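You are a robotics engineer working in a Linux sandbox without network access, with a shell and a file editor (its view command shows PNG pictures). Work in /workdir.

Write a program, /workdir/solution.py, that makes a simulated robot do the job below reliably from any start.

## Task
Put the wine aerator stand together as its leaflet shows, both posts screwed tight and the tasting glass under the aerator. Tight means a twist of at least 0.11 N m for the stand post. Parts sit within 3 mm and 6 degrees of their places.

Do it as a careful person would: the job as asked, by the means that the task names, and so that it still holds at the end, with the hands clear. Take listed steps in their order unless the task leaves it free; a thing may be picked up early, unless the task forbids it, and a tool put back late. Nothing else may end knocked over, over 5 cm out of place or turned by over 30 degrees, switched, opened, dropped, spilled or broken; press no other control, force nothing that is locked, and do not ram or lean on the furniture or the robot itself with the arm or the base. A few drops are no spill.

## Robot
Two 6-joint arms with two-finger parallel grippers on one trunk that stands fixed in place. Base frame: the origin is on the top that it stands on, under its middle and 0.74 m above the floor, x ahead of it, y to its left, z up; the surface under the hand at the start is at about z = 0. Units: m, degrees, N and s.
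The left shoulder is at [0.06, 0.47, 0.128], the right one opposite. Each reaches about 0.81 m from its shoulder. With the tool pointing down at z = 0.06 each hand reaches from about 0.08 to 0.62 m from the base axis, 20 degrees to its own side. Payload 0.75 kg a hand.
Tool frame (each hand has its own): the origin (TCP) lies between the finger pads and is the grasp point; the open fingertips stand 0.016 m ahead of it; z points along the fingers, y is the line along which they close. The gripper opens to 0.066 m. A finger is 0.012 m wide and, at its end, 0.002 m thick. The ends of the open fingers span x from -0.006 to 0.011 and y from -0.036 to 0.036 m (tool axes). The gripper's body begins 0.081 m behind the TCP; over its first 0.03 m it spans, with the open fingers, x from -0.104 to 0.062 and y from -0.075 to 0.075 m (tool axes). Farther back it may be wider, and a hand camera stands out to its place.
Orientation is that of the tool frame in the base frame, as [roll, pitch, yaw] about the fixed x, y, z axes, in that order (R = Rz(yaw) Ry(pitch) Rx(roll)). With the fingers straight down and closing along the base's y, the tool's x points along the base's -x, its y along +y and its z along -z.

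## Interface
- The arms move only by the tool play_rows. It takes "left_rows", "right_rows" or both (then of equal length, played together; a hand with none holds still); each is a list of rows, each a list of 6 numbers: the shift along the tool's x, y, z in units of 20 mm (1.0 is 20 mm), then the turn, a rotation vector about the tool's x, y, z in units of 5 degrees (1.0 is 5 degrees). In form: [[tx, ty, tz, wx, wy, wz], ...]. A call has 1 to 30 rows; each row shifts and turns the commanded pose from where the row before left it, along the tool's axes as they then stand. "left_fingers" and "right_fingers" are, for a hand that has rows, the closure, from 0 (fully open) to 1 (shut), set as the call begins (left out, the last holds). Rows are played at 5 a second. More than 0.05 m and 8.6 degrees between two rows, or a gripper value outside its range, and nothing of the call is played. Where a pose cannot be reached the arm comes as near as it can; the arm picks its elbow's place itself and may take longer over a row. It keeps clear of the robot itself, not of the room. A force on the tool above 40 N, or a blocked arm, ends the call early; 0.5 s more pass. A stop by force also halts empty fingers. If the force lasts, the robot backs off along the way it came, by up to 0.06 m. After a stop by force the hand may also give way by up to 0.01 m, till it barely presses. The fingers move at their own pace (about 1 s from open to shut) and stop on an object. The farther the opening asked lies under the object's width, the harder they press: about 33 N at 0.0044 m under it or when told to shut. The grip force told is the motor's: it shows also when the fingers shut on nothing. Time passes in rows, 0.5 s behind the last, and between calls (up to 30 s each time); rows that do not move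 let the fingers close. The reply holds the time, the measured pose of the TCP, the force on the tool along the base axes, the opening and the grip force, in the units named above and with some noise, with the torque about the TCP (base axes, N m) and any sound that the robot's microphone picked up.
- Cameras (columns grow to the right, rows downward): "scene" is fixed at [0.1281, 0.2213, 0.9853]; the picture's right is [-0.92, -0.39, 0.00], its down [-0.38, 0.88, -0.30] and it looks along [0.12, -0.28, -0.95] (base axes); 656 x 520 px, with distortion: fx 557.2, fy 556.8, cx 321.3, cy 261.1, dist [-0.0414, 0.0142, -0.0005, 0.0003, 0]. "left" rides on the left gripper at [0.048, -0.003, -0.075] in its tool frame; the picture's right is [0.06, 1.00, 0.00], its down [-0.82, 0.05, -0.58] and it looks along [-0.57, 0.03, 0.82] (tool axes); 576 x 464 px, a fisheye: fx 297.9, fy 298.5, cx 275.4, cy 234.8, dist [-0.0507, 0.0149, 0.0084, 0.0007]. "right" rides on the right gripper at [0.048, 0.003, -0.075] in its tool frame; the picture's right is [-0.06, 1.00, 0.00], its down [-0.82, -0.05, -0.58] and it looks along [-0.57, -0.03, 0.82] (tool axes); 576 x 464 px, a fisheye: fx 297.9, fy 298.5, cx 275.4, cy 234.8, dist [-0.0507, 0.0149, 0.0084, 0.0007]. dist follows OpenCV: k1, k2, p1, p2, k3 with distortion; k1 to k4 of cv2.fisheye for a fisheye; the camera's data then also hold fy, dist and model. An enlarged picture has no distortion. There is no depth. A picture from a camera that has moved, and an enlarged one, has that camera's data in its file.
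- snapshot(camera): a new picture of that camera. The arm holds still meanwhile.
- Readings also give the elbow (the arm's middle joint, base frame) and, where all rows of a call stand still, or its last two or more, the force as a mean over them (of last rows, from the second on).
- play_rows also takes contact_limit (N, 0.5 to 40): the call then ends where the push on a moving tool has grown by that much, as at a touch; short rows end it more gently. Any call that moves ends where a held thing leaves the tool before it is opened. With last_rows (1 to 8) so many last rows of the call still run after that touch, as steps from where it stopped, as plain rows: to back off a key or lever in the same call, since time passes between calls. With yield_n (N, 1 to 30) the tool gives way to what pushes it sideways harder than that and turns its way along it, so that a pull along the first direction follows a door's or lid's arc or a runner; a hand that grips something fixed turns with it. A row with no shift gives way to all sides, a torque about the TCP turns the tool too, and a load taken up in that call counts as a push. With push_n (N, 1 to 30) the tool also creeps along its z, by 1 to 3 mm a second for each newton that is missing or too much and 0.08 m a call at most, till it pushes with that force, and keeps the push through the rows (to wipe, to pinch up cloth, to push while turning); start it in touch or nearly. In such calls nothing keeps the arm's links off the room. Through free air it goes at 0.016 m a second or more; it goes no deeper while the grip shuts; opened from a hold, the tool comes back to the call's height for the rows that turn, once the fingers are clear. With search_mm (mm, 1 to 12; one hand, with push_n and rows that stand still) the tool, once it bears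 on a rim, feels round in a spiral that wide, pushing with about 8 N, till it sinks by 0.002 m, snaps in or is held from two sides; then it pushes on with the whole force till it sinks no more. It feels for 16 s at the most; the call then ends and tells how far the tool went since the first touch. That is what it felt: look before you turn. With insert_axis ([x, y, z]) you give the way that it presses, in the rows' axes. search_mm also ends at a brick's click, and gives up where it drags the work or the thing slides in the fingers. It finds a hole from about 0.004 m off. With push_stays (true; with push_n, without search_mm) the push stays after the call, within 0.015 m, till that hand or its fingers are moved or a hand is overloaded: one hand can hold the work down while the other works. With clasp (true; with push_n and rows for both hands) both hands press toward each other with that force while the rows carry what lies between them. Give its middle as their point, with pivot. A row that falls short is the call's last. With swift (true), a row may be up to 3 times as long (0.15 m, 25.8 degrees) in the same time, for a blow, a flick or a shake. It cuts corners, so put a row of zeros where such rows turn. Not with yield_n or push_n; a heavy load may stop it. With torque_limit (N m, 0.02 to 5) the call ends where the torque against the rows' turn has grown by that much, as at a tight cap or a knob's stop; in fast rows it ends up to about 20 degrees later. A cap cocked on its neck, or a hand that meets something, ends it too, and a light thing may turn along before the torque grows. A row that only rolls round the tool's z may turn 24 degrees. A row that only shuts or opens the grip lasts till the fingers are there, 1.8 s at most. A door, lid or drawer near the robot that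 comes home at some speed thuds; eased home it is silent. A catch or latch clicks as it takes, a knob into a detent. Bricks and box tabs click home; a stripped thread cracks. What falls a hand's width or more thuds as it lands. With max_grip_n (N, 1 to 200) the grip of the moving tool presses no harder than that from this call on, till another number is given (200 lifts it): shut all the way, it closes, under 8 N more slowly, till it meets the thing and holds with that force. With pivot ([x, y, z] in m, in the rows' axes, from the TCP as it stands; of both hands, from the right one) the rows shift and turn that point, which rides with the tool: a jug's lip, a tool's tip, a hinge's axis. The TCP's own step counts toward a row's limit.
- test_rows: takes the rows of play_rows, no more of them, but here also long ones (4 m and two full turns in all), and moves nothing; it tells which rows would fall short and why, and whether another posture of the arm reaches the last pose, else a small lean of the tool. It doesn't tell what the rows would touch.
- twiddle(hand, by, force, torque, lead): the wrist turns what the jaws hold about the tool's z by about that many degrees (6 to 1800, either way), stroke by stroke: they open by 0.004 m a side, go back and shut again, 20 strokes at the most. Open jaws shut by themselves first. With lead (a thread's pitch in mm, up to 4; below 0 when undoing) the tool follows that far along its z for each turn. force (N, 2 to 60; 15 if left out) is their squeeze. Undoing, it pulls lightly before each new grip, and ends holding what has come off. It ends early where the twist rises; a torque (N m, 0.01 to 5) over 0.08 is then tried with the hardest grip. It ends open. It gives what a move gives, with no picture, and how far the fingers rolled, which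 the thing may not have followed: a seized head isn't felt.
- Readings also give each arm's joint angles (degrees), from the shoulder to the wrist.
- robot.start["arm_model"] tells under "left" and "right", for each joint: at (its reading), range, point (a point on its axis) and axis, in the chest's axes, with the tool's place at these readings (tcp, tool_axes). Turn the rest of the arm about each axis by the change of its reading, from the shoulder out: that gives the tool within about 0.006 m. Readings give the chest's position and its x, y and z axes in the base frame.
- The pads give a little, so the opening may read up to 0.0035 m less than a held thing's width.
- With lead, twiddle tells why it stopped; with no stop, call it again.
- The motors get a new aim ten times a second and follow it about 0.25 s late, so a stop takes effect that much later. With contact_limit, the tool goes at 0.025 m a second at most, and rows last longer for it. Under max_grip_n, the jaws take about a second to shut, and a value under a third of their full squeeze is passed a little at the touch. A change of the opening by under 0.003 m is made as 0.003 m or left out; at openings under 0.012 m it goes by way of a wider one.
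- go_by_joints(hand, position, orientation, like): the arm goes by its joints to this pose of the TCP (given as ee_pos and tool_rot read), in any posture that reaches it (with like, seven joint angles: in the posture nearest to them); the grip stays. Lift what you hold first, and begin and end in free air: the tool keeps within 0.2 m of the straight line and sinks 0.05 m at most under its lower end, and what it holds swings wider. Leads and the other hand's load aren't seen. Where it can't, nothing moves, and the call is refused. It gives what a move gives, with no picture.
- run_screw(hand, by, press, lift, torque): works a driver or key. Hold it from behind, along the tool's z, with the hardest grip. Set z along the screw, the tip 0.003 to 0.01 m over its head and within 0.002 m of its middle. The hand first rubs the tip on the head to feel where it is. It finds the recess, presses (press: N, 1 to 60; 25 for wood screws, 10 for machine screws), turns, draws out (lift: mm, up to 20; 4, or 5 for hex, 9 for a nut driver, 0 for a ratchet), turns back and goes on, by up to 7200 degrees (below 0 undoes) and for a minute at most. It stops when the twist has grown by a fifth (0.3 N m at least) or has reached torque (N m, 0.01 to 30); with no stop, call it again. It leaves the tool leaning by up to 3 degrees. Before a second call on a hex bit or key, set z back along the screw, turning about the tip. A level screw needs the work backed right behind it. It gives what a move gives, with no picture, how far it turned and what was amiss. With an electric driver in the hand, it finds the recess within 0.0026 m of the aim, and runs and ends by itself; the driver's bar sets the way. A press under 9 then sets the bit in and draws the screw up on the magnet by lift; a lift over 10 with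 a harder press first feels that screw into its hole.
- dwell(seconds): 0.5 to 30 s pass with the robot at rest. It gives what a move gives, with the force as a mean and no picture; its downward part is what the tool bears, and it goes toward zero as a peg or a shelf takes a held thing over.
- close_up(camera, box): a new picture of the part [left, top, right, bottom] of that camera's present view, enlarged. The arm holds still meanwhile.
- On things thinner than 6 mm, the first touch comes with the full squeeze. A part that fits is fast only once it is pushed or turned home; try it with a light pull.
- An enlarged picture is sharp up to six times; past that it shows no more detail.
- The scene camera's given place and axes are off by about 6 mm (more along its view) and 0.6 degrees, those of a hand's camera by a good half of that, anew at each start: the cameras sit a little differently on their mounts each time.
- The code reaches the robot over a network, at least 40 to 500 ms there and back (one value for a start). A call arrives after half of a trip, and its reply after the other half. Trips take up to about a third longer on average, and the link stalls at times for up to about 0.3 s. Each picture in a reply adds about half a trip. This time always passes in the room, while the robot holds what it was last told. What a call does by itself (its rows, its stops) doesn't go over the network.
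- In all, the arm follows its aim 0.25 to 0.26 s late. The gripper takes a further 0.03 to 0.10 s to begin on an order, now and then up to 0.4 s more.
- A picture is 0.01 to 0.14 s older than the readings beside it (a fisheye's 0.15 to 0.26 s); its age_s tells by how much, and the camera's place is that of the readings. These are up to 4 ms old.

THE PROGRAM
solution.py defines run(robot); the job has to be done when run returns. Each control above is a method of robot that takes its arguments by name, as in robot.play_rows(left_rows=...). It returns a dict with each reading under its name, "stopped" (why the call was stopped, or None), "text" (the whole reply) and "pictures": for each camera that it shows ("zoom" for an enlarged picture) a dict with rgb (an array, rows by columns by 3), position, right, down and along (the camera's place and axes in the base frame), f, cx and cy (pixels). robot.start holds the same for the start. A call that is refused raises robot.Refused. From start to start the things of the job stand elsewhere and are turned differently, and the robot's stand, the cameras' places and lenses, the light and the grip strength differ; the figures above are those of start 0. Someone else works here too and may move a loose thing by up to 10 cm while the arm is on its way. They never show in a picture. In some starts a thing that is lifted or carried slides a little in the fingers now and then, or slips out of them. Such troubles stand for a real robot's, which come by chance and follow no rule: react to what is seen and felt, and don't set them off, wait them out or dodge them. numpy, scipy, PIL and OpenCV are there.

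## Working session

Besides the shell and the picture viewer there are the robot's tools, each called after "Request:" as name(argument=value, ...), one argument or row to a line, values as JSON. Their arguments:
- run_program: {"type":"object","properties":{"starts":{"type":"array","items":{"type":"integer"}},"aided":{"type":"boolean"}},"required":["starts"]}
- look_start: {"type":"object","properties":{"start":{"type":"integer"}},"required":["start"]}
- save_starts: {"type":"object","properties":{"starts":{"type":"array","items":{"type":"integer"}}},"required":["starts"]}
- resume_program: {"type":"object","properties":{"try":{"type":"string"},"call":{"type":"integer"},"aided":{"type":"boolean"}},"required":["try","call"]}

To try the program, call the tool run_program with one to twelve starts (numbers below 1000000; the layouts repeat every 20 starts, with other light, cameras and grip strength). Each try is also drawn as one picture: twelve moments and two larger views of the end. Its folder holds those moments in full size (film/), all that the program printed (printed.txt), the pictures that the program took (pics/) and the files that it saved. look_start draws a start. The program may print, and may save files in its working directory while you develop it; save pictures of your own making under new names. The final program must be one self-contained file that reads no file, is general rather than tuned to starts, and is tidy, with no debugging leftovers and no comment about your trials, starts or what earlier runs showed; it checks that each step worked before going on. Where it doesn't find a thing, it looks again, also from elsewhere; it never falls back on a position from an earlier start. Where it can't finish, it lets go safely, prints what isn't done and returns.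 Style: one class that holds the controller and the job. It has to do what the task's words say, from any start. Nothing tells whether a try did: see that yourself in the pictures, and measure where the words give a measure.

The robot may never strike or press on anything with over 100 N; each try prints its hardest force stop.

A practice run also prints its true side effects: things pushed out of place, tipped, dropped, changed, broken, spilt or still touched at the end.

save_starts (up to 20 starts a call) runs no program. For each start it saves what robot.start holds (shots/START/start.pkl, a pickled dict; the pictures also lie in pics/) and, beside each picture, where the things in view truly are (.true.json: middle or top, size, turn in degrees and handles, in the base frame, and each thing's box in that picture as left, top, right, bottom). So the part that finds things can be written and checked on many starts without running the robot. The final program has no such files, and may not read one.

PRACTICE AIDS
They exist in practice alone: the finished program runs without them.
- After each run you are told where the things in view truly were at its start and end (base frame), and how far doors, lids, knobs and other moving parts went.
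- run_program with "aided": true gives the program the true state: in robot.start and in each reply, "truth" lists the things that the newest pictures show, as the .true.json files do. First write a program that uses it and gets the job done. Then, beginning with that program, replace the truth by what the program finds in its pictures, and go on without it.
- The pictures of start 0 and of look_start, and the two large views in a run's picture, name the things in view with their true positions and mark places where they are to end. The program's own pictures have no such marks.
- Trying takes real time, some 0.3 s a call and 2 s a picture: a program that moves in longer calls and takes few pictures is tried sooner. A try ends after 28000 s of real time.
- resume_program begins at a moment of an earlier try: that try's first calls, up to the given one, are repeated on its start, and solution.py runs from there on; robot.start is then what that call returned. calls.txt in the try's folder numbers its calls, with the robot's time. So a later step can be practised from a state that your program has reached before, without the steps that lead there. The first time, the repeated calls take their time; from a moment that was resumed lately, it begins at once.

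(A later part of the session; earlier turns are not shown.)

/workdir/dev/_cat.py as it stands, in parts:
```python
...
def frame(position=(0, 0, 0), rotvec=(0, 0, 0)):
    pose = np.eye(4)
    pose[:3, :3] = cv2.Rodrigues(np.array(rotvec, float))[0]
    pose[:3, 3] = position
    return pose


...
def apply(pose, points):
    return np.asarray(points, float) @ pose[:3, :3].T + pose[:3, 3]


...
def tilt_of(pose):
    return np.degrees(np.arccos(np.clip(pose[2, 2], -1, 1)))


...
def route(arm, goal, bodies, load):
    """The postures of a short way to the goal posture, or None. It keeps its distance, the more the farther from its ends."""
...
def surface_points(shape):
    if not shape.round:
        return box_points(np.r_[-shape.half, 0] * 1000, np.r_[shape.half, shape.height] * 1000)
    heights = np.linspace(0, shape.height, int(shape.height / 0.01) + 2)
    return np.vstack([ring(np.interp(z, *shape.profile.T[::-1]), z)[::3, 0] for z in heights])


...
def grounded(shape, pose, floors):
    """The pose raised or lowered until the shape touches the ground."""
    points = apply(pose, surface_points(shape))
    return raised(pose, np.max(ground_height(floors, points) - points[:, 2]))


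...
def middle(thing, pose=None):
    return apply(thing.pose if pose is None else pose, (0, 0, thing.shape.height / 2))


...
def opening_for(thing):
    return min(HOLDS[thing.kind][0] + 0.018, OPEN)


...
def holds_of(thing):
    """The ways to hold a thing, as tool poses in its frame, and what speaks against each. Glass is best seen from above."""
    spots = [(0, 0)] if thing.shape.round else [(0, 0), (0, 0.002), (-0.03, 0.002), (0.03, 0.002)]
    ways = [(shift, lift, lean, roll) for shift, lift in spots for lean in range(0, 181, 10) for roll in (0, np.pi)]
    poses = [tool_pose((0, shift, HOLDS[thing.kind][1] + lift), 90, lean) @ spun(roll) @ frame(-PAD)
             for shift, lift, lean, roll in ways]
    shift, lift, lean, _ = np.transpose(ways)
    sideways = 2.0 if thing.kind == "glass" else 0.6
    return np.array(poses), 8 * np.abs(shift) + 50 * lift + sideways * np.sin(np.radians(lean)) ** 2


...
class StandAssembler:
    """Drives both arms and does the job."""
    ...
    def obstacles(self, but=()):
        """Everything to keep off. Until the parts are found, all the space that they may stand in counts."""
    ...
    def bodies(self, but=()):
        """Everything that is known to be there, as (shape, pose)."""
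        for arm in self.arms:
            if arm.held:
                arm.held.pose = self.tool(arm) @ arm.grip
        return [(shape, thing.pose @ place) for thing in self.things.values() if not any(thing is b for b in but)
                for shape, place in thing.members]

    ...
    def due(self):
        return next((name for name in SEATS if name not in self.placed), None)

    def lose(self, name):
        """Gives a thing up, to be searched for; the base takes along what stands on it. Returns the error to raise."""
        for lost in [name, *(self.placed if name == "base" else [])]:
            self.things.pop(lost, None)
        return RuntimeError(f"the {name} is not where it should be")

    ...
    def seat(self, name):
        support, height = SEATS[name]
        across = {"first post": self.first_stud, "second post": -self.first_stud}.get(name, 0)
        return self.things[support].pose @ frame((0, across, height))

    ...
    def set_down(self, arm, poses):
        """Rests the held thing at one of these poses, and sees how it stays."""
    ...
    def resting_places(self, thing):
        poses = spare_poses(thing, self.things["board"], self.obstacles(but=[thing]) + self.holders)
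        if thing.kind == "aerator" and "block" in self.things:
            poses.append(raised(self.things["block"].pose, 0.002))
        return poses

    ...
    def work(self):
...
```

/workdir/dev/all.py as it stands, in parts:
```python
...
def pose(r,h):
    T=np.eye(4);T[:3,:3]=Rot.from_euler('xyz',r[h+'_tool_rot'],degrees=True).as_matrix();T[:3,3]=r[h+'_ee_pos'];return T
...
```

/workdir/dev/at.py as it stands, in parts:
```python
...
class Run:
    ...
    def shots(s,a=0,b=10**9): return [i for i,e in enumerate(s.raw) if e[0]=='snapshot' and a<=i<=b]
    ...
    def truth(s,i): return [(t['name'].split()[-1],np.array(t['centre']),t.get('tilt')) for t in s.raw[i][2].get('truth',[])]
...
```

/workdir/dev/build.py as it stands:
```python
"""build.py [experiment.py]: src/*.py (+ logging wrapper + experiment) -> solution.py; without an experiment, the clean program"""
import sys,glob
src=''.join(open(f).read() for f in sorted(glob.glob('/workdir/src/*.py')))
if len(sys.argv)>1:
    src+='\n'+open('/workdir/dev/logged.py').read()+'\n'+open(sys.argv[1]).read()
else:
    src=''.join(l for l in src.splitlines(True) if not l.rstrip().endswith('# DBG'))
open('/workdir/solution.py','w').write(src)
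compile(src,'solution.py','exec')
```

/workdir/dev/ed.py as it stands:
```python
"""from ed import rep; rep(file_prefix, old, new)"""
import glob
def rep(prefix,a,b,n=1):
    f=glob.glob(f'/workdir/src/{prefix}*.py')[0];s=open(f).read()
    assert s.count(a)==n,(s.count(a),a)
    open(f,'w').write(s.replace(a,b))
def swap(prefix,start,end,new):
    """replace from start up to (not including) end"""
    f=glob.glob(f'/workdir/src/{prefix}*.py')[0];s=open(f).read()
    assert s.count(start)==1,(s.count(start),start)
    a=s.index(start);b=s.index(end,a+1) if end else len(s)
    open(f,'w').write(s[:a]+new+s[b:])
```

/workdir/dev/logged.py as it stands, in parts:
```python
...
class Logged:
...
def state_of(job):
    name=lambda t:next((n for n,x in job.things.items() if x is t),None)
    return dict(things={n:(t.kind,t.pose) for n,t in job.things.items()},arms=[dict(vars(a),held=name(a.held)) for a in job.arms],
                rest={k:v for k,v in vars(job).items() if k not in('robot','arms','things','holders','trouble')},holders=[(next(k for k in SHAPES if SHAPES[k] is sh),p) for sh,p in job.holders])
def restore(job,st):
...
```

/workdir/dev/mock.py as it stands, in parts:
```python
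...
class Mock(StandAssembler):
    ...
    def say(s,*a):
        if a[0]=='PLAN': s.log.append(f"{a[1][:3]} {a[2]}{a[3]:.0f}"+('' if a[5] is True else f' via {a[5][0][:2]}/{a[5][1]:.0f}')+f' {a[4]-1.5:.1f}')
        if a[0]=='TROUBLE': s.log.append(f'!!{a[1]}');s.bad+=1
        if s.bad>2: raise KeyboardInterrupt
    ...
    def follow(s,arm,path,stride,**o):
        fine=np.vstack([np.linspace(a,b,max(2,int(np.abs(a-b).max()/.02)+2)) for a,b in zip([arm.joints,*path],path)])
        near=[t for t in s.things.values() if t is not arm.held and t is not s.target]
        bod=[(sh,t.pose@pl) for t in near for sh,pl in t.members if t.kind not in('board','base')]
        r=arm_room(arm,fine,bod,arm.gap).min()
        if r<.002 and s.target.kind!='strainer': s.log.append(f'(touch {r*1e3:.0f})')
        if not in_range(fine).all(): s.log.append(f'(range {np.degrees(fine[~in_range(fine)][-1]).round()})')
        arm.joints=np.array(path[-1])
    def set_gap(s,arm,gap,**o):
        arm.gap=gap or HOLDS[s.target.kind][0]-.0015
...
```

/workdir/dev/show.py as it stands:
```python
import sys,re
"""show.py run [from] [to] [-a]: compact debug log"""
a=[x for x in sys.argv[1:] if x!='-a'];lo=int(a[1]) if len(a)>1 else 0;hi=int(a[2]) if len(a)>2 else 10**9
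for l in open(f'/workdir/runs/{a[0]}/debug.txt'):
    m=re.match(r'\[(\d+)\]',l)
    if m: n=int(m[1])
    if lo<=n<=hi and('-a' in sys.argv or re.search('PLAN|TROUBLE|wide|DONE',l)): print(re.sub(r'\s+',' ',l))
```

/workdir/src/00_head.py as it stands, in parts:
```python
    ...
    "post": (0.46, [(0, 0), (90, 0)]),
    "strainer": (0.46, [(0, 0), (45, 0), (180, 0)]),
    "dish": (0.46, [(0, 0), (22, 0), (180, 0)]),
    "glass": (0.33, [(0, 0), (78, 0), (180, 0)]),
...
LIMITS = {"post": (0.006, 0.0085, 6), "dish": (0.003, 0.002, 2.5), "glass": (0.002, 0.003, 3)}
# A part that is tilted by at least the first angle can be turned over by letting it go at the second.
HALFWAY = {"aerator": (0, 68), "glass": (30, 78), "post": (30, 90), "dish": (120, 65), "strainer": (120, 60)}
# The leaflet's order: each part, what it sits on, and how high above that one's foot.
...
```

```bash
cd /workdir/dev && python3 - <<'EOF'
from ed import *
rep('00','"dish": (120, 65), "strainer": (120, 60)}','"dish": (120, 90), "strainer": (120, 90)}')
rep('00','''can be turned over by letting it go at the second.''','''can be turned over by way of a rest at the second.''')
rep('00','''# A part that is tilted''','''# Other spots for the pads (along the part, up from the usual one), for a part that lies flat or upside down.
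SPARE_SPOTS = {"bridge": [(0, 0.002), (-0.03, 0.002), (0.03, 0.002)], "dish": [(0, -0.009)], "strainer": [(0, -0.005)]}
# A part that is tilted''')
rep('55','''    spots = [(0, 0)] if thing.shape.round else [(0, 0), (0, 0.002), (-0.03, 0.002), (0.03, 0.002)]
''','''    spots = [(0, 0), *SPARE_SPOTS.get(thing.kind, [])]
''')
rep('55','8 * np.abs(shift) + 50 * lift','8 * np.abs(shift) + 60 * np.abs(lift)')
rep('00','"strainer": (0.46, [(0, 0), (45, 0), (180, 0)])','"strainer": (0.46, [(0, 0), (45, 0), (180, 0), (90, 0)])')
rep('00','"dish": (0.46, [(0, 0), (22, 0), (180, 0)])','"dish": (0.46, [(0, 0), (22, 0), (180, 0), (90, 0)])')
EOF
(OMP_NUM_THREADS=1 timeout 570 python3 mock2.py 10 dish:180 -v > /tmp/a.txt 2>&1 & OMP_NUM_THREADS=1 timeout 570 python3 mock2.py 10 strainer:180 -v > /tmp/b.txt 2>&1; wait); cut -c1-170 /tmp/a.txt /tmp/b.txt
```

```text
    3 [0.26 0.14 0.02] 34s ok dis L130 via [0.23 0.25]/90 5.5 | dis L40 via [ 0.43 -0.08]/0 2.9 | dis R0 0.8
   10 [0.22 0.1  0.02] 38s ok dis L140 via [0.23 0.18]/90 5.4 | dis L40 via [ 0.43 -0.09]/0 2.7 | dis R0 0.8
   17 [ 0.22 -0.02  0.02] 37s ok dis L140 via [0.22 0.12]/90 5.5 | dis L40 via [0.32 0.23]/0 2.9 | dis L0 0.8
    4 [0.34 0.11 0.02] 33s ok dis L130 via [0.23 0.2 ]/90 5.5 | dis L40 via [ 0.43 -0.09]/0 2.8 | dis R0 0.8
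   11 [0.22 0.12 0.02] 36s ok dis L140 via [0.23 0.23]/90 5.4 | dis L40 via [ 0.43 -0.08]/0 2.7 | dis R0 0.8
   18 [0.35 0.14 0.02] 36s ok dis L140 via [0.23 0.26]/90 5.5 | dis L40 via [0.35 0.22]/0 2.9 | (range [ -60.   13.  110.   28.  102. -120.]) | dis L0 0.9
    5 [0.21 0.18 0.02] 37s ok dis L150 via [0.23 0.28]/90 6.2 | dis L40 via [0.35 0.22]/0 3.0 | dis L0 0.8
   12 [ 0.41 -0.04  0.02] 35s ok dis R130 via [ 0.35 -0.36]/90 5.8 | dis R40 via [ 0.34 -0.36]/0 3.0 | dis R0 0.8
   19 [0.32 0.19 0.02] 38s ok dis L140 via [0.23 0.13]/90 5.3 | dis L40 via [ 0.43 -0.08]/0 2.7 | dis R0 0.8
    6 [ 0.23 -0.14  0.02] 39s ok dis L140 via [0.22 0.14]/90 5.5 | dis L50 via [ 0.43 -0.14]/0 2.9 | dis R0 0.8
dish:180 10 / 10 []
    3 [ 0.18 -0.24  0.02] 37s ok str R140 via [ 0.23 -0.33]/90 3.9 | str R40 1.2
   10 [0.22 0.   0.02] 40s ok str R150 via [ 0.23 -0.38]/90 4.0 | str R40 1.2
   17 [ 0.4  -0.26  0.02] 36s ok str R150 via [ 0.23 -0.33]/90 4.0 | str R40 1.2
    4 [ 0.38 -0.18  0.02] 36s ok str R150 via [ 0.23 -0.38]/90 3.9 | str R40 1.2
   11 [ 0.18 -0.1   0.02] 36s ok str R140 via [ 0.22 -0.3 ]/90 3.9 | str R40 1.2
   18 [ 0.25 -0.31  0.02] 38s ok str R150 via [ 0.22 -0.3 ]/90 3.9 | str R40 1.2
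    5 [ 0.36 -0.14  0.02] 38s ok str R150 via [ 0.22 -0.3 ]/90 4.0 | str R40 1.2
   12 [ 0.37 -0.3   0.02] 38s ok str R150 via [ 0.23 -0.38]/90 3.9 | str R40 1.2
   19 [ 0.23 -0.28  0.02] 39s ok str R140 via [0.22 0.21]/90 3.9 | str L50 1.3
    6 [ 0.17 -0.35  0.02] 40s ok str R150 via [ 0.22 -0.35]/90 3.5 | str R40 1.2
strainer:180 10 / 10 []
```

```bash
cd /workdir/dev && cat > drops.py <<'EOF'
class Dropper(StandAssembler):
    def travel(s,arm,*goals):
        name=s.due()
        if arm.held and s.todo.get(name)=='drop':
            del s.todo[name]
            way=route(arm,goals[0],s.obstacles(but=[arm.held]),[apply(arm.grip,surface_points(arm.held.shape))])
            fine=np.vstack([np.linspace(a,b,11)[1:] for a,b in zip([arm.joints,*way],way)]);k=int(s.rng.uniform(.15,.85)*len(fine))
            for p in [*fine[9:k:10],fine[k]]: s.follow(arm,[p],.025)
            s.bodies();s.say('DROP',name,middle(arm.held)*1e3);print('drop',name,(middle(arm.held)*1e3).round(),end='; ')
            s.set_gap(arm,opening_for(arm.held));s.set_gap(arm,0)
            raise RuntimeError('dropped on purpose')
        return super().travel(arm,*goals)
    def fetch(s,name):
        if s.todo.get(name)!='invert': return super().fetch(name)
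        del s.todo[name];thing=s.things[name];keep=HALFWAY[name]
        ups=[grounded(thing.shape,p@frame(rotvec=(0,np.pi,0)),[s.things['board']]) for p in s.resting_places(thing) if tilt_of(p)<1]
        goal=min(ups,key=lambda p:np.linalg.norm(p[:2,3]-(.23,thing.pose[1,3])))
        HALFWAY[name]=(0,keep[1]);s.seat=lambda n:goal if n==name else StandAssembler.seat(s,n)
        try:
            for _ in range(4):
                super().fetch(name)
                arm=next((a for a in s.arms if a.held),None)
                if arm: s.set_down(arm,[goal]);break
                if name not in s.things: break
        finally: del s.seat;HALFWAY[name]=keep
        print('inverted',name,end='; ')
        raise s.lose(name)
def run(robot):
    robot=Logged(robot);job=robot.job=Dropper(robot)
    rng=job.rng=np.random.default_rng(int(abs(sum(robot.start['left_ee_pos'])+sum(robot.start['left_ft_force']))*1e4))
    job.todo={rng.choice(['first post','second post']):'drop','dish':rng.choice(['drop','invert']),'strainer':rng.choice(['drop','drop','invert']),rng.choice(['bridge','aerator','aerator','glass']):'drop'}
    job.work()
EOF
sed -i "s/'holders','trouble')/'holders','trouble','seat','rng')/" logged.py
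python3 build.py drops.py; (OMP_NUM_THREADS=1 timeout 570 python3 mock.py 0 2 3 > /tmp/a.txt 2>&1 & OMP_NUM_THREADS=1 timeout 570 python3 mock.py 1 2 3 > /tmp/b.txt 2>&1; wait); sed 's/via \[[^]]*\]/via/g' /tmp/a.txt /tmp/b.txt | cut -c1-230
```

```text
 0 15s ok fir L20 0.1 | sec L0 0.0 | dis L0 0.8 | gla R0 0.2 | bri R10 0.1 | aer R30 0.6 | str R20 0.9
 2 17s ok fir L20 0.1 | sec L0 0.0 | dis R0 0.8 | gla L0 0.2 | bri R10 0.1 | aer R20 0.1 | str L20 0.8
 4 30s ok fir L30 0.2 | sec L10 0.0 | (range [ -60.   41.   33.   -1.  107. -116.]) | (range [ -60.   41.   33.   -1.  107. -116.]) | (range [ -60.   41.   33.   -1.  107. -116.]) | dis R30 via/0 2.7 | (range [ -60.   41.   33.   
 6 15s ok fir L30 0.2 | sec L10 0.0 | dis R0 0.8 | gla R0 0.2 | bri R0 0.0 | aer R10 0.1 | str R10 0.8
 8 14s ok fir L20 0.1 | sec L0 0.0 | dis L0 0.9 | gla L0 0.2 | bri R20 0.1 | aer L20 0.2 | str R20 0.9
10 21s ok fir L30 0.2 | sec L10 0.0 | dis R20 via/0 2.4 | dis R0 0.8 | gla R0 0.2 | bri R0 0.0 | aer R10 0.1 | str R10 0.8
12 27s ok fir L30 0.2 | sec L10 0.0 | dis R20 via/0 2.5 | dis R0 0.8 | gla L30 via/0 2.5 | gla R0 0.2 | bri R0 0.0 | aer R10 0.1 | str R10 0.8
14 16s ok fir L20 0.1 | sec L0 0.0 | dis R0 0.8 | gla L0 0.2 | bri R10 0.1 | aer R20 0.2 | str L20 0.8
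16 50s ok fir L20 0.1 | sec L0 0.0 | dis L0 0.8 | gla L120 via/78 5.5 | gla L20 via/0 2.3 | gla L0 0.2 | bri R10 0.1 | (range [ -34.   21.   71.  -27.   99. -121.]) | aer R20 0.1 | str R20 0.9
18 17s ok fir L20 0.1 | sec L0 0.0 | dis L0 0.8 | gla L0 0.3 | bri R10 0.1 | aer R20 0.2 | str R20 0.9
 1 14s ok fir L20 0.1 | sec L0 0.0 | dis R0 0.8 | gla L50 2.3 | bri R20 0.2 | aer L20 0.2 | str R20 0.9
 3 16s ok fir L20 0.1 | sec L0 0.0 | dis L0 0.8 | gla L0 0.2 | bri R10 0.1 | aer R20 0.2 | str R20 0.9
 5 16s ok fir L20 0.1 | sec L0 0.0 | dis L0 0.8 | gla L0 0.2 | bri R20 0.2 | aer L20 0.2 | str R20 0.9
 7 16s ok fir L20 0.1 | sec L0 0.0 | dis L0 0.8 | gla L0 0.2 | bri R10 0.1 | aer R20 0.2 | str R20 0.9
 9 26s ok fir L20 0.1 | sec L0 0.0 | dis R20 via/0 2.4 | dis R0 0.8 | gla L0 0.2 | bri R10 0.1 | aer R20 0.2 | str R20 0.9
11 16s ok fir L20 0.1 | sec L0 0.0 | dis L0 0.8 | gla R0 0.2 | bri R10 0.1 | aer R20 0.2 | str R20 0.9
13 15s ok fir L20 0.1 | sec L0 0.0 | dis L0 0.9 | gla L0 0.3 | bri R20 0.2 | aer R20 0.2 | str R20 0.9
15 14s ok fir L10 0.0 | (range [  62.   41.   32.    5.  111. -116.]) | (range [  62.   41.   32.    5.  111. -116.]) | (range [  62.   41.   32.    5.  111. -116.]) | sec L0 0.0 | (range [  62.   41.   32.    5.  111. -116.]) | d
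17 14s ok fir L20 0.1 | sec L0 0.0 | dis L0 0.8 | gla L0 0.2 | bri R20 0.1 | aer R30 0.4 | str R20 0.9
19 15s ok fir L20 0.1 | sec L0 0.0 | dis L0 0.8 | gla L0 0.2 | bri R20 0.1 | aer R20 0.2 | str R20 0.9
```

Request:
run_program(
  starts=[42,43,45,46,47,50,54,57],
  aided=true,
)

```text
start 42: the program ran to its end; ended at 1719 s after 884 calls; force stops 0; side effects: aerator post was dropped, not set down; aerator bridge was dropped, not set down; picture: runs/024_start42/film.png
truly, at the start (base frame, m): steel drip dish middle [0.131, 0.077, 0.018], turned -25.0 degrees; stemless tasting glass middle [0.136, 0.23, 0.046], turned 103.0 degrees; oak bridge middle [0.379, -0.23, 0.026], turned -90.0 degrees; wine aerator middle [0.167, -0.272, 0.053], turned -145.0 degrees; sediment strainer middle [0.169, -0.021, 0.023], turned -168.0 degrees; stand post middle [0.364, 0.17, 0.084], turned -90.0 degrees; stand post middle [0.364, 0.255, 0.084], turned -90.0 degrees; slate stand base middle [0.274, 0.0, 0.024], turned -90.0 degrees; aerator stand work board middle [0.294, 0.0, 0.031], turned -90.0 degrees; aerator stand leaflet middle [0.577, -0.001, 0.133], turned -89.0 degrees
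truly, at the end (base frame, m): steel drip dish middle [0.272, -0.003, 0.029], turned 129.0 degrees; stemless tasting glass middle [0.273, -0.004, 0.061], turned 58.0 degrees; oak bridge middle [0.272, -0.002, 0.167], turned -92.0 degrees; wine aerator middle [0.272, -0.001, 0.166], turned -130.0 degrees; sediment strainer middle [0.271, -0.002, 0.207], turned -177.0 degrees; stand post middle [0.274, 0.059, 0.1], turned -111.0 degrees; stand post middle [0.27, -0.065, 0.1], turned -2.0 degrees; sealed tea tin middle [0.104, 0.645, 0.011], turned -90.0 degrees
drop first post [397. 200. 209.]; inverted dish; drop bridge [321. -37. 213.]; drop strainer [155.  11. 141.]; The stand is put together.

start 43: the program ran to its end; ended at 1513 s after 806 calls; force stops 0; side effects: none; picture: runs/024_start43/film.png
truly, at the start (base frame, m): steel drip dish middle [0.288, 0.186, 0.018], turned 96.0 degrees; stemless tasting glass middle [0.183, 0.145, 0.046], turned 70.0 degrees; oak bridge middle [0.429, -0.23, 0.026], turned -90.0 degrees; wine aerator middle [0.206, -0.009, 0.053], turned -123.0 degrees; sediment strainer middle [0.197, -0.265, 0.023], turned -153.0 degrees; stand post middle [0.414, 0.17, 0.084], turned -90.0 degrees; stand post middle [0.414, 0.255, 0.084], turned -90.0 degrees; slate stand base middle [0.324, 0.0, 0.024], turned -90.0 degrees; aerator stand work board middle [0.344, 0.0, 0.031], turned -90.0 degrees; aerator stand leaflet middle [0.632, -0.084, 0.133], turned -92.0 degrees
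truly, at the end (base frame, m): steel drip dish middle [0.288, 0.186, 0.018], turned 96.0 degrees; stemless tasting glass middle [0.183, 0.145, 0.046], turned 70.0 degrees; oak bridge middle [0.429, -0.23, 0.026], turned -90.0 degrees; wine aerator middle [0.206, -0.009, 0.053], turned -123.0 degrees; sediment strainer middle [0.197, -0.265, 0.023], turned -153.0 degrees; stand post middle [0.324, -0.064, 0.1], turned -117.0 degrees; stand post middle [0.313, 0.118, 0.021], turned -69.0 degrees; sealed tea tin middle [0.154, 0.645, 0.011], turned -90.0 degrees; chocolate carton middle [0.034, 0.645, 0.01], turned -90.0 degrees
drop first post [389. 215. 138.]; Not done: second post, dish, glass, bridge, aerator, strainer (no hand can take the second post to its place).

start 45: the program ran to its end; ended at 3190 s after 1554 calls; force stops 3, the hardest at 52 N; side effects: none; picture: runs/024_start45/film.png
truly, at the start (base frame, m): steel drip dish middle [0.186, 0.228, 0.018], turned 7.0 degrees; stemless tasting glass middle [0.279, 0.176, 0.046], turned -131.0 degrees; oak bridge middle [0.429, -0.23, 0.026], turned -90.0 degrees; wine aerator middle [0.193, 0.115, 0.053], turned -173.0 degrees; sediment strainer middle [0.245, -0.25, 0.023], turned 16.0 degrees; stand post middle [0.414, 0.17, 0.084], turned -90.0 degrees; stand post middle [0.414, 0.255, 0.084], turned -90.0 degrees; slate stand base middle [0.324, 0.0, 0.024], turned -90.0 degrees; aerator stand work board middle [0.344, 0.0, 0.031], turned -90.0 degrees; aerator stand leaflet middle [0.632, -0.012, 0.133], turned -89.0 degrees
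truly, at the end (base frame, m): steel drip dish middle [0.319, -0.009, 0.029], turned 67.0 degrees; stemless tasting glass middle [0.222, 0.23, 0.046], turned -165.0 degrees; oak bridge middle [0.428, -0.231, 0.026], turned -90.0 degrees; wine aerator middle [0.193, 0.114, 0.053], turned -173.0 degrees; sediment strainer middle [0.245, -0.251, 0.023], turned 16.0 degrees; stand post middle [0.316, 0.053, 0.1], turned 139.0 degrees; stand post middle [0.323, -0.07, 0.1], turned -51.0 degrees; sealed tea tin middle [0.154, 0.645, 0.011], turned -90.0 degrees; chocolate carton middle [0.034, 0.645, 0.01], turned -90.0 degrees
drop second post [375.  97. 129.]; drop dish [351.  42. 239.]; Not done: glass, bridge, aerator, strainer (the left arm cannot reach far enough).

start 46: the program ran to its end; ended at 1622 s after 915 calls; force stops 0; side effects: none; picture: runs/024_start46/film.png
truly, at the start (base frame, m): steel drip dish middle [0.216, -0.126, 0.018], turned 126.0 degrees; stemless tasting glass middle [0.22, 0.02, 0.046], turned 84.0 degrees; oak bridge middle [0.429, -0.28, 0.026], turned -90.0 degrees; wine aerator middle [0.196, -0.34, 0.053], turned 131.0 degrees; sediment strainer middle [0.234, -0.251, 0.023], turned 2.0 degrees; stand post middle [0.414, 0.12, 0.084], turned -90.0 degrees; stand post middle [0.414, 0.205, 0.084], turned -90.0 degrees; slate stand base middle [0.324, -0.05, 0.024], turned -90.0 degrees; aerator stand work board middle [0.344, -0.05, 0.031], turned -90.0 degrees; aerator stand leaflet middle [0.636, -0.065, 0.133], turned -91.0 degrees
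truly, at the end (base frame, m): steel drip dish middle [0.325, -0.051, 0.029], turned 117.0 degrees; stemless tasting glass middle [0.325, -0.05, 0.061], turned 69.0 degrees; oak bridge middle [0.324, -0.051, 0.167], turned -90.0 degrees; wine aerator middle [0.325, -0.05, 0.166], turned 133.0 degrees; sediment strainer middle [0.323, -0.05, 0.207], turned 84.0 degrees; stand post middle [0.324, 0.011, 0.1], turned -112.0 degrees; stand post middle [0.325, -0.113, 0.1], turned -141.0 degrees; sealed tea tin middle [0.154, 0.595, 0.011], turned -90.0 degrees; chocolate carton middle [0.034, 0.595, 0.01], turned -90.0 degrees
drop second post [369.  64. 128.]; inverted dish; drop aerator [327. -88. 249.]; drop strainer [ 228. -151.  153.]; The stand is put together.

start 47: the program ran to its end; ended at 1571 s after 917 calls; force stops 0; side effects: none; picture: runs/024_start47/film.png
truly, at the start (base frame, m): steel drip dish middle [0.274, 0.17, 0.018], turned -90.0 degrees; stemless tasting glass middle [0.267, 0.276, 0.046], turned -79.0 degrees; oak bridge middle [0.429, -0.23, 0.026], turned -90.0 degrees; wine aerator middle [0.207, -0.256, 0.053], turned -157.0 degrees; sediment strainer middle [0.24, -0.356, 0.023], turned -116.0 degrees; stand post middle [0.414, 0.17, 0.084], turned -90.0 degrees; stand post middle [0.414, 0.255, 0.084], turned -90.0 degrees; slate stand base middle [0.324, 0.0, 0.024], turned -90.0 degrees; aerator stand work board middle [0.344, 0.0, 0.031], turned -90.0 degrees; aerator stand leaflet middle [0.629, 0.0, 0.133], turned -90.0 degrees
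truly, at the end (base frame, m): steel drip dish middle [0.32, 0.006, 0.029], turned -158.0 degrees; stemless tasting glass middle [0.32, 0.004, 0.061], turned -108.0 degrees; oak bridge middle [0.319, 0.005, 0.167], turned -93.0 degrees; wine aerator middle [0.319, 0.004, 0.166], turned -129.0 degrees; sediment strainer middle [0.319, 0.003, 0.207], turned -19.0 degrees; stand post middle [0.322, 0.068, 0.1], turned -114.0 degrees; stand post middle [0.316, -0.056, 0.1], turned -122.0 degrees; chocolate carton middle [0.034, 0.645, 0.01], turned -90.0 degrees
drop second post [394. 114. 118.]; drop dish [304. 143. 172.]; drop glass [295. 179. 160.]; drop strainer [ 326. -210.  175.]; The stand is put together.

start 50: the program ran to its end; ended at 1521 s after 875 calls; force stops 0; side effects: aerator post was dropped, not set down; aerator funnel was dropped, not set down; picture: runs/024_start50/film.png
truly, at the start (base frame, m): steel drip dish middle [0.229, 0.123, 0.018], turned 157.0 degrees; stemless tasting glass middle [0.192, -0.034, 0.046], turned 33.0 degrees; oak bridge middle [0.429, -0.28, 0.026], turned -90.0 degrees; wine aerator middle [0.183, -0.294, 0.053], turned 180.0 degrees; sediment strainer middle [0.279, -0.377, 0.023], turned -21.0 degrees; stand post middle [0.414, 0.12, 0.084], turned -90.0 degrees; stand post middle [0.414, 0.205, 0.084], turned -90.0 degrees; slate stand base middle [0.324, -0.05, 0.024], turned -90.0 degrees; aerator stand work board middle [0.344, -0.05, 0.031], turned -90.0 degrees; aerator stand leaflet middle [0.636, -0.08, 0.133], turned -90.0 degrees
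truly, at the end (base frame, m): steel drip dish middle [0.324, -0.048, 0.029], turned -72.0 degrees; stemless tasting glass middle [0.324, -0.048, 0.061], turned 88.0 degrees; oak bridge middle [0.324, -0.048, 0.167], turned -88.0 degrees; wine aerator middle [0.323, -0.048, 0.166], turned 100.0 degrees; sediment strainer middle [0.324, -0.049, 0.207], turned 38.0 degrees; stand post middle [0.321, 0.013, 0.1], turned -107.0 degrees; stand post middle [0.325, -0.111, 0.1], turned 53.0 degrees; sealed tea tin middle [0.154, 0.595, 0.011], turned -90.0 degrees; chocolate carton middle [0.034, 0.595, 0.01], turned -90.0 degrees
drop first post [460. 149. 232.]; drop dish [396.  83. 221.]; drop aerator [301. -81. 242.]; drop strainer [ 356. -265.  153.]; The stand is put together.

start 54: the program ran to its end; ended at 2426 s after 1197 calls; force stops 0; side effects: none; picture: runs/024_start54/film.png
truly, at the start (base frame, m): steel drip dish middle [0.199, 0.046, 0.018], turned -63.0 degrees; stemless tasting glass middle [0.212, 0.164, 0.046], turned -46.0 degrees; oak bridge middle [0.429, -0.23, 0.026], turned -90.0 degrees; wine aerator middle [0.194, -0.286, 0.053], turned -113.0 degrees; sediment strainer middle [0.212, -0.07, 0.023], turned -123.0 degrees; stand post middle [0.414, 0.17, 0.084], turned -90.0 degrees; stand post middle [0.414, 0.255, 0.084], turned -90.0 degrees; slate stand base middle [0.324, 0.0, 0.024], turned -90.0 degrees; aerator stand work board middle [0.344, 0.0, 0.031], turned -90.0 degrees; aerator stand leaflet middle [0.631, -0.002, 0.133], turned -90.0 degrees
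truly, at the end (base frame, m): steel drip dish middle [0.321, 0.0, 0.029], turned -163.0 degrees; stemless tasting glass middle [0.321, 0.0, 0.061], turned 43.0 degrees; oak bridge middle [0.322, 0.0, 0.167], turned -90.0 degrees; wine aerator middle [0.321, 0.0, 0.166], turned -87.0 degrees; sediment strainer middle [0.321, 0.001, 0.207], turned -136.0 degrees; stand post middle [0.322, 0.062, 0.1], turned -106.0 degrees; stand post middle [0.322, -0.062, 0.1], turned -118.0 degrees
drop first post [366. 217. 145.]; drop dish [234.  22.  87.]; drop glass [252.  43. 147.]; inverted strainer; The stand is put together.

start 57: the program ran to its end; ended at 1789 s after 1023 calls; force stops 2, the hardest at 49 N; side effects: none; picture: runs/024_start57/film.png
truly, at the start (base frame, m): steel drip dish middle [0.181, -0.062, 0.018], turned -15.0 degrees; stemless tasting glass middle [0.235, 0.278, 0.046], turned -101.0 degrees; oak bridge middle [0.429, -0.23, 0.026], turned -90.0 degrees; wine aerator middle [0.209, -0.148, 0.03], turned -88.0 degrees; sediment strainer middle [0.261, -0.273, 0.023], turned 111.0 degrees; stand post middle [0.414, 0.17, 0.084], turned -90.0 degrees; stand post middle [0.414, 0.255, 0.084], turned -90.0 degrees; slate stand base middle [0.324, 0.0, 0.024], turned -90.0 degrees; aerator stand work board middle [0.344, 0.0, 0.031], turned -90.0 degrees; aerator stand leaflet middle [0.635, -0.019, 0.133], turned -90.0 degrees
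truly, at the end (base frame, m): steel drip dish middle [0.312, -0.029, 0.029], turned -163.0 degrees; stemless tasting glass middle [0.313, -0.028, 0.061], turned 133.0 degrees; oak bridge middle [0.313, -0.029, 0.167], turned -75.0 degrees; wine aerator middle [0.313, -0.029, 0.166], turned -155.0 degrees; sediment strainer middle [0.314, -0.028, 0.207], turned -132.0 degrees; stand post middle [0.297, 0.031, 0.1], turned 135.0 degrees; stand post middle [0.329, -0.089, 0.1], turned -109.0 degrees; sealed tea tin middle [0.154, 0.645, 0.011], turned -90.0 degrees; chocolate carton middle [0.034, 0.645, 0.01], turned -90.0 degrees
drop second post [367. 104. 128.]; inverted dish; drop glass [320.  27. 276.]; inverted strainer; The stand is put together.
```

```bash
cd /workdir/dev && for s in 45 57; do echo == $s; python3 show.py 024_start$s | cut -c1-130 | head -50; done; echo == 43;  python3 show.py 024_start43 | cut -c1-130 | head -8
```

```text
== 45
[39] PLAN first post L 20.0 1.62 True 
[205] PLAN second post L 0.0 1.5 True 
[220] TROUBLE dropped on purpose 
[231] TROUBLE the left arm was stopped: stopped in row 3 (left hand): the force on the tool passed its limit at 44 N (the readings
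[241] TROUBLE the left arm was stopped: stopped in row 3 (left hand): the force on the tool passed its limit at 52 N (the readings
[250] PLAN second post L 0.0 1.5 True 
[254] TROUBLE the second post is not where it should be 
[295] PLAN second post L 70.0 3.2 True 
[447] PLAN dish L 0.0 2.34 True 
[463] TROUBLE dropped on purpose 
[525] TROUBLE the dish is nowhere to be seen 
[566] PLAN dish R 0.0 3.48 True 
[570] TROUBLE the dish is not where it should be 
[633] TROUBLE the dish is nowhere to be seen 
[693] TROUBLE the dish is nowhere to be seen 
[756] TROUBLE the dish is nowhere to be seen 
[794] PLAN dish R 0.0 5.64 True 
[808] TROUBLE the dish is not where it should be 
[868] TROUBLE the dish is nowhere to be seen 
[909] PLAN dish L 20.0 5.71 (array([0.24, 0.27, 0.01]), np.float64(0.0)) 
[942] PLAN dish L 0.0 3.04 True 
[952] TROUBLE the dish cannot be made out in the fingers 
[974] PLAN dish L 0.0 4.33 True 
[989] TROUBLE the dish cannot be made out in the fingers 
[1010] PLAN dish L 0.0 4.33 True 
[1054] PLAN glass L 0.0 1.8 True 
[1132] TROUBLE the glass cannot be made out in the fingers 
[1154] PLAN glass L 0.0 1.81 True 
[1190] TROUBLE the left arm cannot reach far enough 
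[1211] PLAN glass L 0.0 2.5 True 
[1315] TROUBLE the left arm was stopped: stopped in row 2 (left hand): the force on the tool passed its limit at 40 N (the reading
[1337] PLAN glass L 0.0 2.52 True 
[1377] TROUBLE the left arm cannot reach far enough 
[1396] PLAN glass L 0.0 3.18 True 
[1454] TROUBLE the glass cannot be made out in the fingers 
[1478] PLAN glass L 0.0 4.29 True 
[1531] TROUBLE the left arm cannot reach far enough 
== 57
[39] PLAN first post L 20.0 1.57 True 
[187] PLAN second post L 0.0 1.5 True 
[205] TROUBLE dropped on purpose 
[215] TROUBLE the left arm was stopped: stopped in row 4 (left hand): the force on the tool passed its limit at 49 N (the readings
[226] TROUBLE the left arm was stopped: stopped in row 3 (left hand): the force on the tool passed its limit at 48 N (the readings
[235] PLAN second post L 0.0 1.5 True 
[240] TROUBLE the second post is not where it should be 
[281] PLAN second post L 40.0 2.6 True 
[423] PLAN dish L 40.0 5.26 (array([ 0.44, -0.06, 0.04]), np.float64(90.0)) 
[457] TROUBLE the dish is not where it should be 
[499] PLAN dish L 40.0 4.64 (array([0.32, 0.22, 0.01]), np.float64(0.0)) 
[528] PLAN dish L 0.0 2.34 True 
[610] stand wide 0.51 258 [ -5.78 -10.27 0. -0. -0. 6.01] 
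[634] stand wide 0.51 257 [-0.03 -9.63 0. -0. -0. 2.38] 
[634] TROUBLE the left arm cannot reach far enough 
[657] PLAN dish L 0.0 2.95 True 
[690] PLAN glass L 50.0 3.62 True 
[708] TROUBLE dropped on purpose 
[751] PLAN glass R 10.0 3.27 (array([ 0.34, -0.32, 0.01]), np.float64(0.0)) 
[780] PLAN glass R 0.0 1.71 True 
[818] PLAN bridge R 10.0 1.57 True 
[857] PLAN aerator R 20.0 1.79 True 
[899] PLAN strainer R 40.0 4.72 (array([ 0.22, -0.3 , 0.04]), np.float64(90.0)) 
[932] TROUBLE the strainer is not where it should be 
[973] PLAN strainer R 10.0 2.27 True 
== 43
[39] PLAN first post L 20.0 1.61 True 
[56] TROUBLE dropped on purpose 
[98] PLAN first post L 0.0 inf (array([0.39, 0.14, 0.02]), np.float64(89.90867911535173)) 
[98] TROUBLE no hand can take the first post to its place 
[138] PLAN first post L 0.0 inf (array([0.39, 0.14, 0.02]), np.float64(89.8794306165176)) 
[138] TROUBLE no hand can take the first post to its place 
[178] PLAN first post L 0.0 inf (array([0.39, 0.14, 0.02]), np.float64(89.31956117322942)) 
[178] TROUBLE no hand can take the first post to its place 
```

```bash
cd /workdir/dev && python3 show.py 024_start45 205 300 -a | cut -c1-170 | grep -v "SEAT first" | head -32; python3 - <<'EOF'
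from at import *
R=Run('024_start45')
for i in range(216,244):
    n,k,r,_=R.raw[i]
    print(i,n,r.get('left_ee_pos'),r.get('left_finger_gap'),r.get('left_ft_force'),k.get('left_fingers',''),(r.get('stopped') or '')[:30],[(np.round(c*1e3),t) for kk,c,t in R.truth(i) if kk=='post'][-1:] if n=='snapshot' else '')
EOF
```

```text
[205] SEAT second post [ 89.75 110.42 -15.49] 0.0 1.77 
[205] PLAN second post L 0.0 1.5 True 
[211] track post 0.48 226 [-0. 0.2 -0.06 0. 0. 0. ] 
[213] at grasp [ 0.78 -0.6 -0.63 0.21 0.11 -0.39] 
[214] gap 0.0207 
[217] held 0.53 143 0.53 143 [-3.74 -0.26 0.15 0.17 -2.16 0.01] [-3.76 -0.25 0.15 0.17 -2.17 0.01] 
[218] DROP second post [375.15 96.83 129.34] 
[220] TROUBLE dropped on purpose 
[221] SEAT second post [43.22 39.41 30.15] 1.25 -32.14 
[225] held 0.56 132 0.57 134 [-0.56 0.14 0.52 -0.17 -0.7 -0.01] [-0.6 0.11 2.34 -0.14 -0.59 -0.01] 
[228] held 0.11 130 0.13 120 [-0.98 -0.25 -0.36 0.1 -0.05 -0. ] [-5.6 -0.51 6.19 0.28 0.07 0.01] 
[228] held 0.13 120 0.74 168 [-5.6 -0.51 6.19 0.28 0.07 0.01] [-35.23 0.6 7.06 -0.33 -18.26 -0.09] 
[231] TROUBLE the left arm was stopped: stopped in row 3 (left hand): the force on the tool passed its limit at 44 N (the readings are from after the stop); the commanded
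[232] SEAT second post [ 32.87 159. 15. ] 0.93 2.26 
[236] held 0.67 117 0.7 137 [-2.22 0.08 -0.53 -0.1 -0.47 -0.04] [-7.7 -0.05 12.5 0.02 -0.65 0.01] 
[239] held 0.66 121 0.7 155 [ 0.21 0.34 0.05 -0.16 0.13 -0.06] [-8.1 0.5 19.84 -0.19 -0.12 -0.08] 
[241] TROUBLE the left arm was stopped: stopped in row 3 (left hand): the force on the tool passed its limit at 52 N (the readings are from after the stop); the commanded
[242] SEAT second post [-62.8 241.65 16.46] 1.3 1.8 
[243] lower 30.5 [-0. -0. 33.34] 
[244] lower 27.7 [-0.11 0.16 33.38] 
[250] SEAT second post [-65.18 242.98 16.18] 0.94 1.85 
[250] PLAN second post L 0.0 1.5 True 
[254] track post 0.0691 226 [ 3.67 5.25 -0. 0. 0. 0. ] 
[254] TROUBLE the second post is not where it should be 
[295] stand 0.59 3968 [ 0.13 0.01 0. -0. 0. -0.27] 
[295] track aerator 0.61 1206 [-0.02 -0.18 -0.55 0. 0. 0. ] 
[295] track block 0.67 761 [ 0.11 -0.19 -0.05 -0. 0. -0.04] 
[295] track bridge 0.64 910 [ 0.09 -0.09 0.18 0. -0. -0.1 ] 
[295] track dish 0.55 764 [-0.1 -0.07 -0.62 0. 0. 0. ] 
[295] track post 0.64 1039 [0.14 0.08 0.34 0. 0. 0. ] 
[295] track glass 0.38 1046 [-0.2 -0.13 -0.61 0. 0. 0. ] 
[295] track strainer 0.59 1181 [ 0.17 -0.19 0.28 0. 0. 0. ] 
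216 snapshot None None None   [(array([321., -63., 100.]), 0)]
217 play_rows [0.3701, 0.1104, 0.1616] 0.0207 [-6.9, 8.5, -4.6]   
218 play_rows [0.3703, 0.1102, 0.1618] 0.0398 [-3.0, 4.9, -1.9] 0.38787878787878793  
219 play_rows [0.3706, 0.1099, 0.1629] 0.0207 [-3.1, 4.0, -1.0] 1.0  
220 play_rows [0.3705, 0.1098, 0.1629] 0.0207 [-2.7, 3.5, -0.2]   
221 play_rows [0.3697, 0.1094, 0.1815] 0.0092 [-5.1, 6.8, -3.6]   
222 play_rows [0.3702, 0.1084, 0.1993] 0.0092 [-7.3, 9.8, -5.5]   
223 play_rows [0.3702, 0.1082, 0.1993] 0.0092 [-6.1, 8.6, -6.0]   
224 snapshot None None None   [(array([321., -63., 100.]), 0)]
225 play_rows [0.3545, 0.2101, 0.1635] 0.0095 [2.3, -4.5, 11.6]   
226 play_rows [0.3545, 0.2102, 0.1635] 0.0095 [2.1, -5.3, 11.3]   
227 snapshot None None None   [(array([321., -63., 100.]), 0)]
228 play_rows [0.3644, 0.2259, 0.1659] 0.0102 [-8.7, 6.7, 19.3]   
229 play_rows [0.3665, 0.225, 0.1665] 0.0102 [-11.0, 11.4, 31.5]   
230 play_rows [0.3649, 0.2244, 0.1662] 0.0099 [-2.7, 0.2, -0.1]  stopped in row 3 (left hand):  
231 play_rows [0.3649, 0.2242, 0.1663] 0.0102 [0.6, -1.9, 1.6]   
232 play_rows [0.3658, 0.2252, 0.1819] 0.0092 [3.4, -2.4, -3.4]   
233 play_rows [0.3664, 0.2247, 0.2] 0.0092 [-0.1, -0.2, -5.2]   
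234 play_rows [0.3665, 0.2247, 0.2002] 0.0092 [0.0, 0.4, -4.5]   
235 snapshot None None None   [(array([321., -63., 100.]), 0)]
236 play_rows [0.27, 0.3073, 0.1697] 0.0092 [5.1, -4.9, 0.7]   
237 play_rows [0.27, 0.3074, 0.1697] 0.0092 [5.4, -4.8, 0.2]   
238 snapshot None None None   [(array([321., -63., 100.]), 0)]
239 play_rows [0.2671, 0.3081, 0.1674] 0.0092 [-3.1, 1.2, 28.3]   
240 play_rows [0.2674, 0.3081, 0.167] 0.0092 [2.7, -1.7, 0.2]  stopped in row 3 (left hand):  
241 play_rows [0.2673, 0.3081, 0.167] 0.0092 [2.5, -1.2, 0.9]   
242 play_rows [0.2673, 0.3081, 0.1671] 0.0092 [3.5, -2.4, 9.5]   
243 play_rows [0.2669, 0.3083, 0.1671] 0.0092 [0.2, -0.5, 16.6]   
```

```bash
cd /workdir/dev && python3 - <<'EOF'
from at import *
R=Run('024_start45');last=None
for i in R.shots(455,1060):
    t=[(c,ti) for k,c,ti in R.truth(i) if k=='dish']
    if t and (last is None or np.linalg.norm(t[0][0]-last)>.003): print(i,t[0][0]*1e3,t[0][1],end=' | ');last=t[0][0]
EOF
echo; python3 show.py 024_start45 500 1000 -a | cut -c1-170 | grep "dish\|held\|grasp\|gap" | head -40; python3 show.py 024_start45 1054 1135 -a | cut -c1-150 | grep -v "line\|lower\|stand" | head -40
```

```text
458 [187. 228.  53.] 0 | 469 [387.  50.  30.] 154 | 923 [386.  49.  64.] 155 | 927 [226. 277.  56.] 180 | 941 [226. 275.  18.] 180 | 951 [226. 276.  52.] 180 | 956 [226. 277.  87.] 180 | 959 [225. 277.  52.] 180 | 971 [225. 273.  18.] 180 | 988 [226. 276.  53.] 180 | 993 [224. 276.  90.] 180 | 996 [225. 275.  52.] 180 | 1007 [224. 275.  18.] 180 | 1025 [224. 275.  51.] 180 | 1030 [320.  -3.  64.] 180 | 1033 [321.  -4.  55.] 179 | 1048 [321.  -1.  29.] 180 | 
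[525] TROUBLE the dish is nowhere to be seen 
[566] SEAT dish [ 107.8 -173.81 -14.35] 0.0 1.14 
[566] PLAN dish R 0.0 3.48 True 
[570] track dish 0.27 14 [ 0.29 0.17 -0.02 0. 0. 0. ] 
[570] TROUBLE the dish is not where it should be 
[633] TROUBLE the dish is nowhere to be seen 
[693] TROUBLE the dish is nowhere to be seen 
[756] TROUBLE the dish is nowhere to be seen 
[794] SEAT dish [ 109.27 -174.16 -14.93] 0.0 1.15 
[794] PLAN dish R 0.0 5.64 True 
[798] track dish 0.33 24 [-1.23 2.92 -0. 0. 0. 0. ] 
[805] at grasp [ 0.36 0.4 0.72 -0.04 0.01 -0.04] 
[806] gap 0.0513 
[808] TROUBLE the dish is not where it should be 
[868] TROUBLE the dish is nowhere to be seen 
[909] SEAT dish [65.7 50.06 0.74] 24.39 1.13 
[909] PLAN dish L 20.0 5.71 (array([0.24, 0.27, 0.01]), np.float64(0.0)) 
[913] track dish 0.38 168 [-0.57 0.51 -0.21 0.28 1.15 -0.13] 
[920] at grasp [ 0.29 -0.03 0.15 0.03 0.1 0.06] 
[921] gap 0.0568 
[924] held 0.37 143 0.38 143 [-0.72 -0.04 0.81 0.09 -0.79 -0.03] [-0.8 -0.04 0.97 0.09 -0.92 -0.03] 
[928] held 0.28 143 0.28 143 [ 0.1 0.06 -0. -0.05 0.25 0.02] [ 0.11 0.06 -0. -0.05 0.26 0.02] 
[928] held 0.28 143 0.28 143 [ 0.1 0.06 -0. -0.05 0.25 0.02] [ 0.24 0.05 -0.09 -0.05 0.59 0.01] 
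[942] track dish 0.32 171 [-0.29 0.21 0.5 0.43 0.14 0.14] 
[942] SEAT dish [-97.56 274.77 -11.82] 0.0 6.13 
[942] SEAT dish [-97.56 274.77 -11.82] 0.0 6.13 
[942] PLAN dish L 0.0 3.04 True 
[946] track dish 0.33 164 [ 0.4 0.61 -0.26 0. 0. 0. ] 
[948] at grasp [ 0.94 -0.22 -0.68 0.05 -0.05 0.06] 
[949] gap 0.0568 
[952] held 0.27 139 0.26 145 [-0.27 0.04 0.23 -0.02 -0.2 0. ] [-3.66 0.12 3.98 0.1 -2.22 0.01] 
[952] held 0.27 139 0.27 144 [-0.27 0.04 0.23 -0.02 -0.2 0. ] [-2.95 0.06 3.11 0.18 -0.57 0.01] 
[952] TROUBLE the dish cannot be made out in the fingers 
[953] SEAT dish [-96.4 276.44 22.2 ] 0.35 6.28 
[957] held 0.33 140 0.33 140 [-0.21 0.04 0.18 0.02 0.06 0. ] [-0.22 0.04 0.21 0.02 0.02 0. ] 
[960] held 0.22 138 0.25 145 [-0.14 -0.16 0.67 0.03 -3.14 -0. ] [-3.32 0.05 3.63 0.14 -1.99 0.01] 
[960] held 0.25 145 0.26 141 [-3.32 0.05 3.63 0.14 -1.99 0.01] [ -8.5 -0.98 3.4 0.63 -44.3 -0.16] 
[972] track dish 0.35 163 [ 0.04 0.03 -0.55 -0.13 0.06 0.26] 
[974] SEAT dish [-98.09 273.71 -12.81] 0.0 6.13 
[974] PLAN dish L 0.0 4.33 True 
[1054] track dish 0.38 144 [-0.12 0.15 -0.2 0.19 0.06 -0. ] 
[1054] SEAT dish [-0.03 -0.59 -2.19] 0.5 -70.12 
[1054] SEAT glass [-42.76 175.86 -14.25] 0.0 1.06 
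[1054] PLAN glass L 0.0 1.8 True 
[1060] track glass 0.45 154 [ 0.39 0.22 -0.33 0. 0. 0. ] 
[1069] at grasp [-0.59 0.38 0.32 0.11 -0.07 -0.08] 
[1070] gap 0.0547 
[1073] held 0.51 105 0.53 106 [ 1.22 -0.01 -0.57 0.12 0.63 -0.01] [ 1.51 -0.01 -0.68 0.13 0.81 -0.01] 
[1078] held 0.58 106 0.58 106 [-0.6 -0.07 0.23 0.04 -0.35 0. ] [-0.65 -0.08 0.25 0.04 -0.39 0. ] 
[1081] held 0.56 105 0.56 105 [ 0.12 -0.04 -0.07 0.04 0.05 0. ] [ 0.14 -0.04 -0.07 0.04 0.06 0. ] 
[1089] held 0.53 115 0.53 115 [ 0.42 -0.14 -0.18 0.2 0.58 -0. ] [ 0.44 -0.13 -0.19 0.2 0.59 -0. ] 
[1089] SEAT glass [ 0.7 -1.37 12.35] 0.24 -15.23 
[1092] held 0.52 117 0.52 117 [ 0.1 -0.12 -0.03 0.13 0.18 -0. ] [ 0.11 -0.11 -0.03 0.13 0.18 -0. ] 
[1112] held 0.36 121 0.47 115 [-1.42 0.36 -3.95 0.01 0.2 -0.01] [-1.04 0.2 -5.81 0.04 -0.23 -0.01] 
[1112] SEAT glass [ 1.86 -3.89 11.67] 1.32 -15.24 
[1115] held 0.49 114 0.5 113 [ 2.08 -0.13 -1. 0.14 0.84 0. ] [ 2.3 -0.16 -1.09 0.17 0.96 -0. ] 
[1129] held 0.13 89 0.23 108 [ 2.92 0.22 0.87 -0.33 -3.15 -0.01] [ 3.94 0.46 20.73 -0.45 1.4 0.02] 
[1129] SEAT glass [ -1.41 1.32 -21.38] 1.18 -15.01 
[1132] held 0.14 105 0.2 144 [-0.27 -0.07 -0.51 -0.25 -1.68 -0.03] [ 5.57 0.63 13.42 -0.42 5.42 0.08] 
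[1132] held 0.2 144 0.22 153 [ 5.57 0.63 13.42 -0.42 5.42 0.08] [ 6.47 0.73 19.63 -0.31 8.28 -0.04] 
[1132] TROUBLE the glass cannot be made out in the fingers 
[1133] SEAT glass [-1.25 -0.63 18.48] 0.15 -15.19 
```

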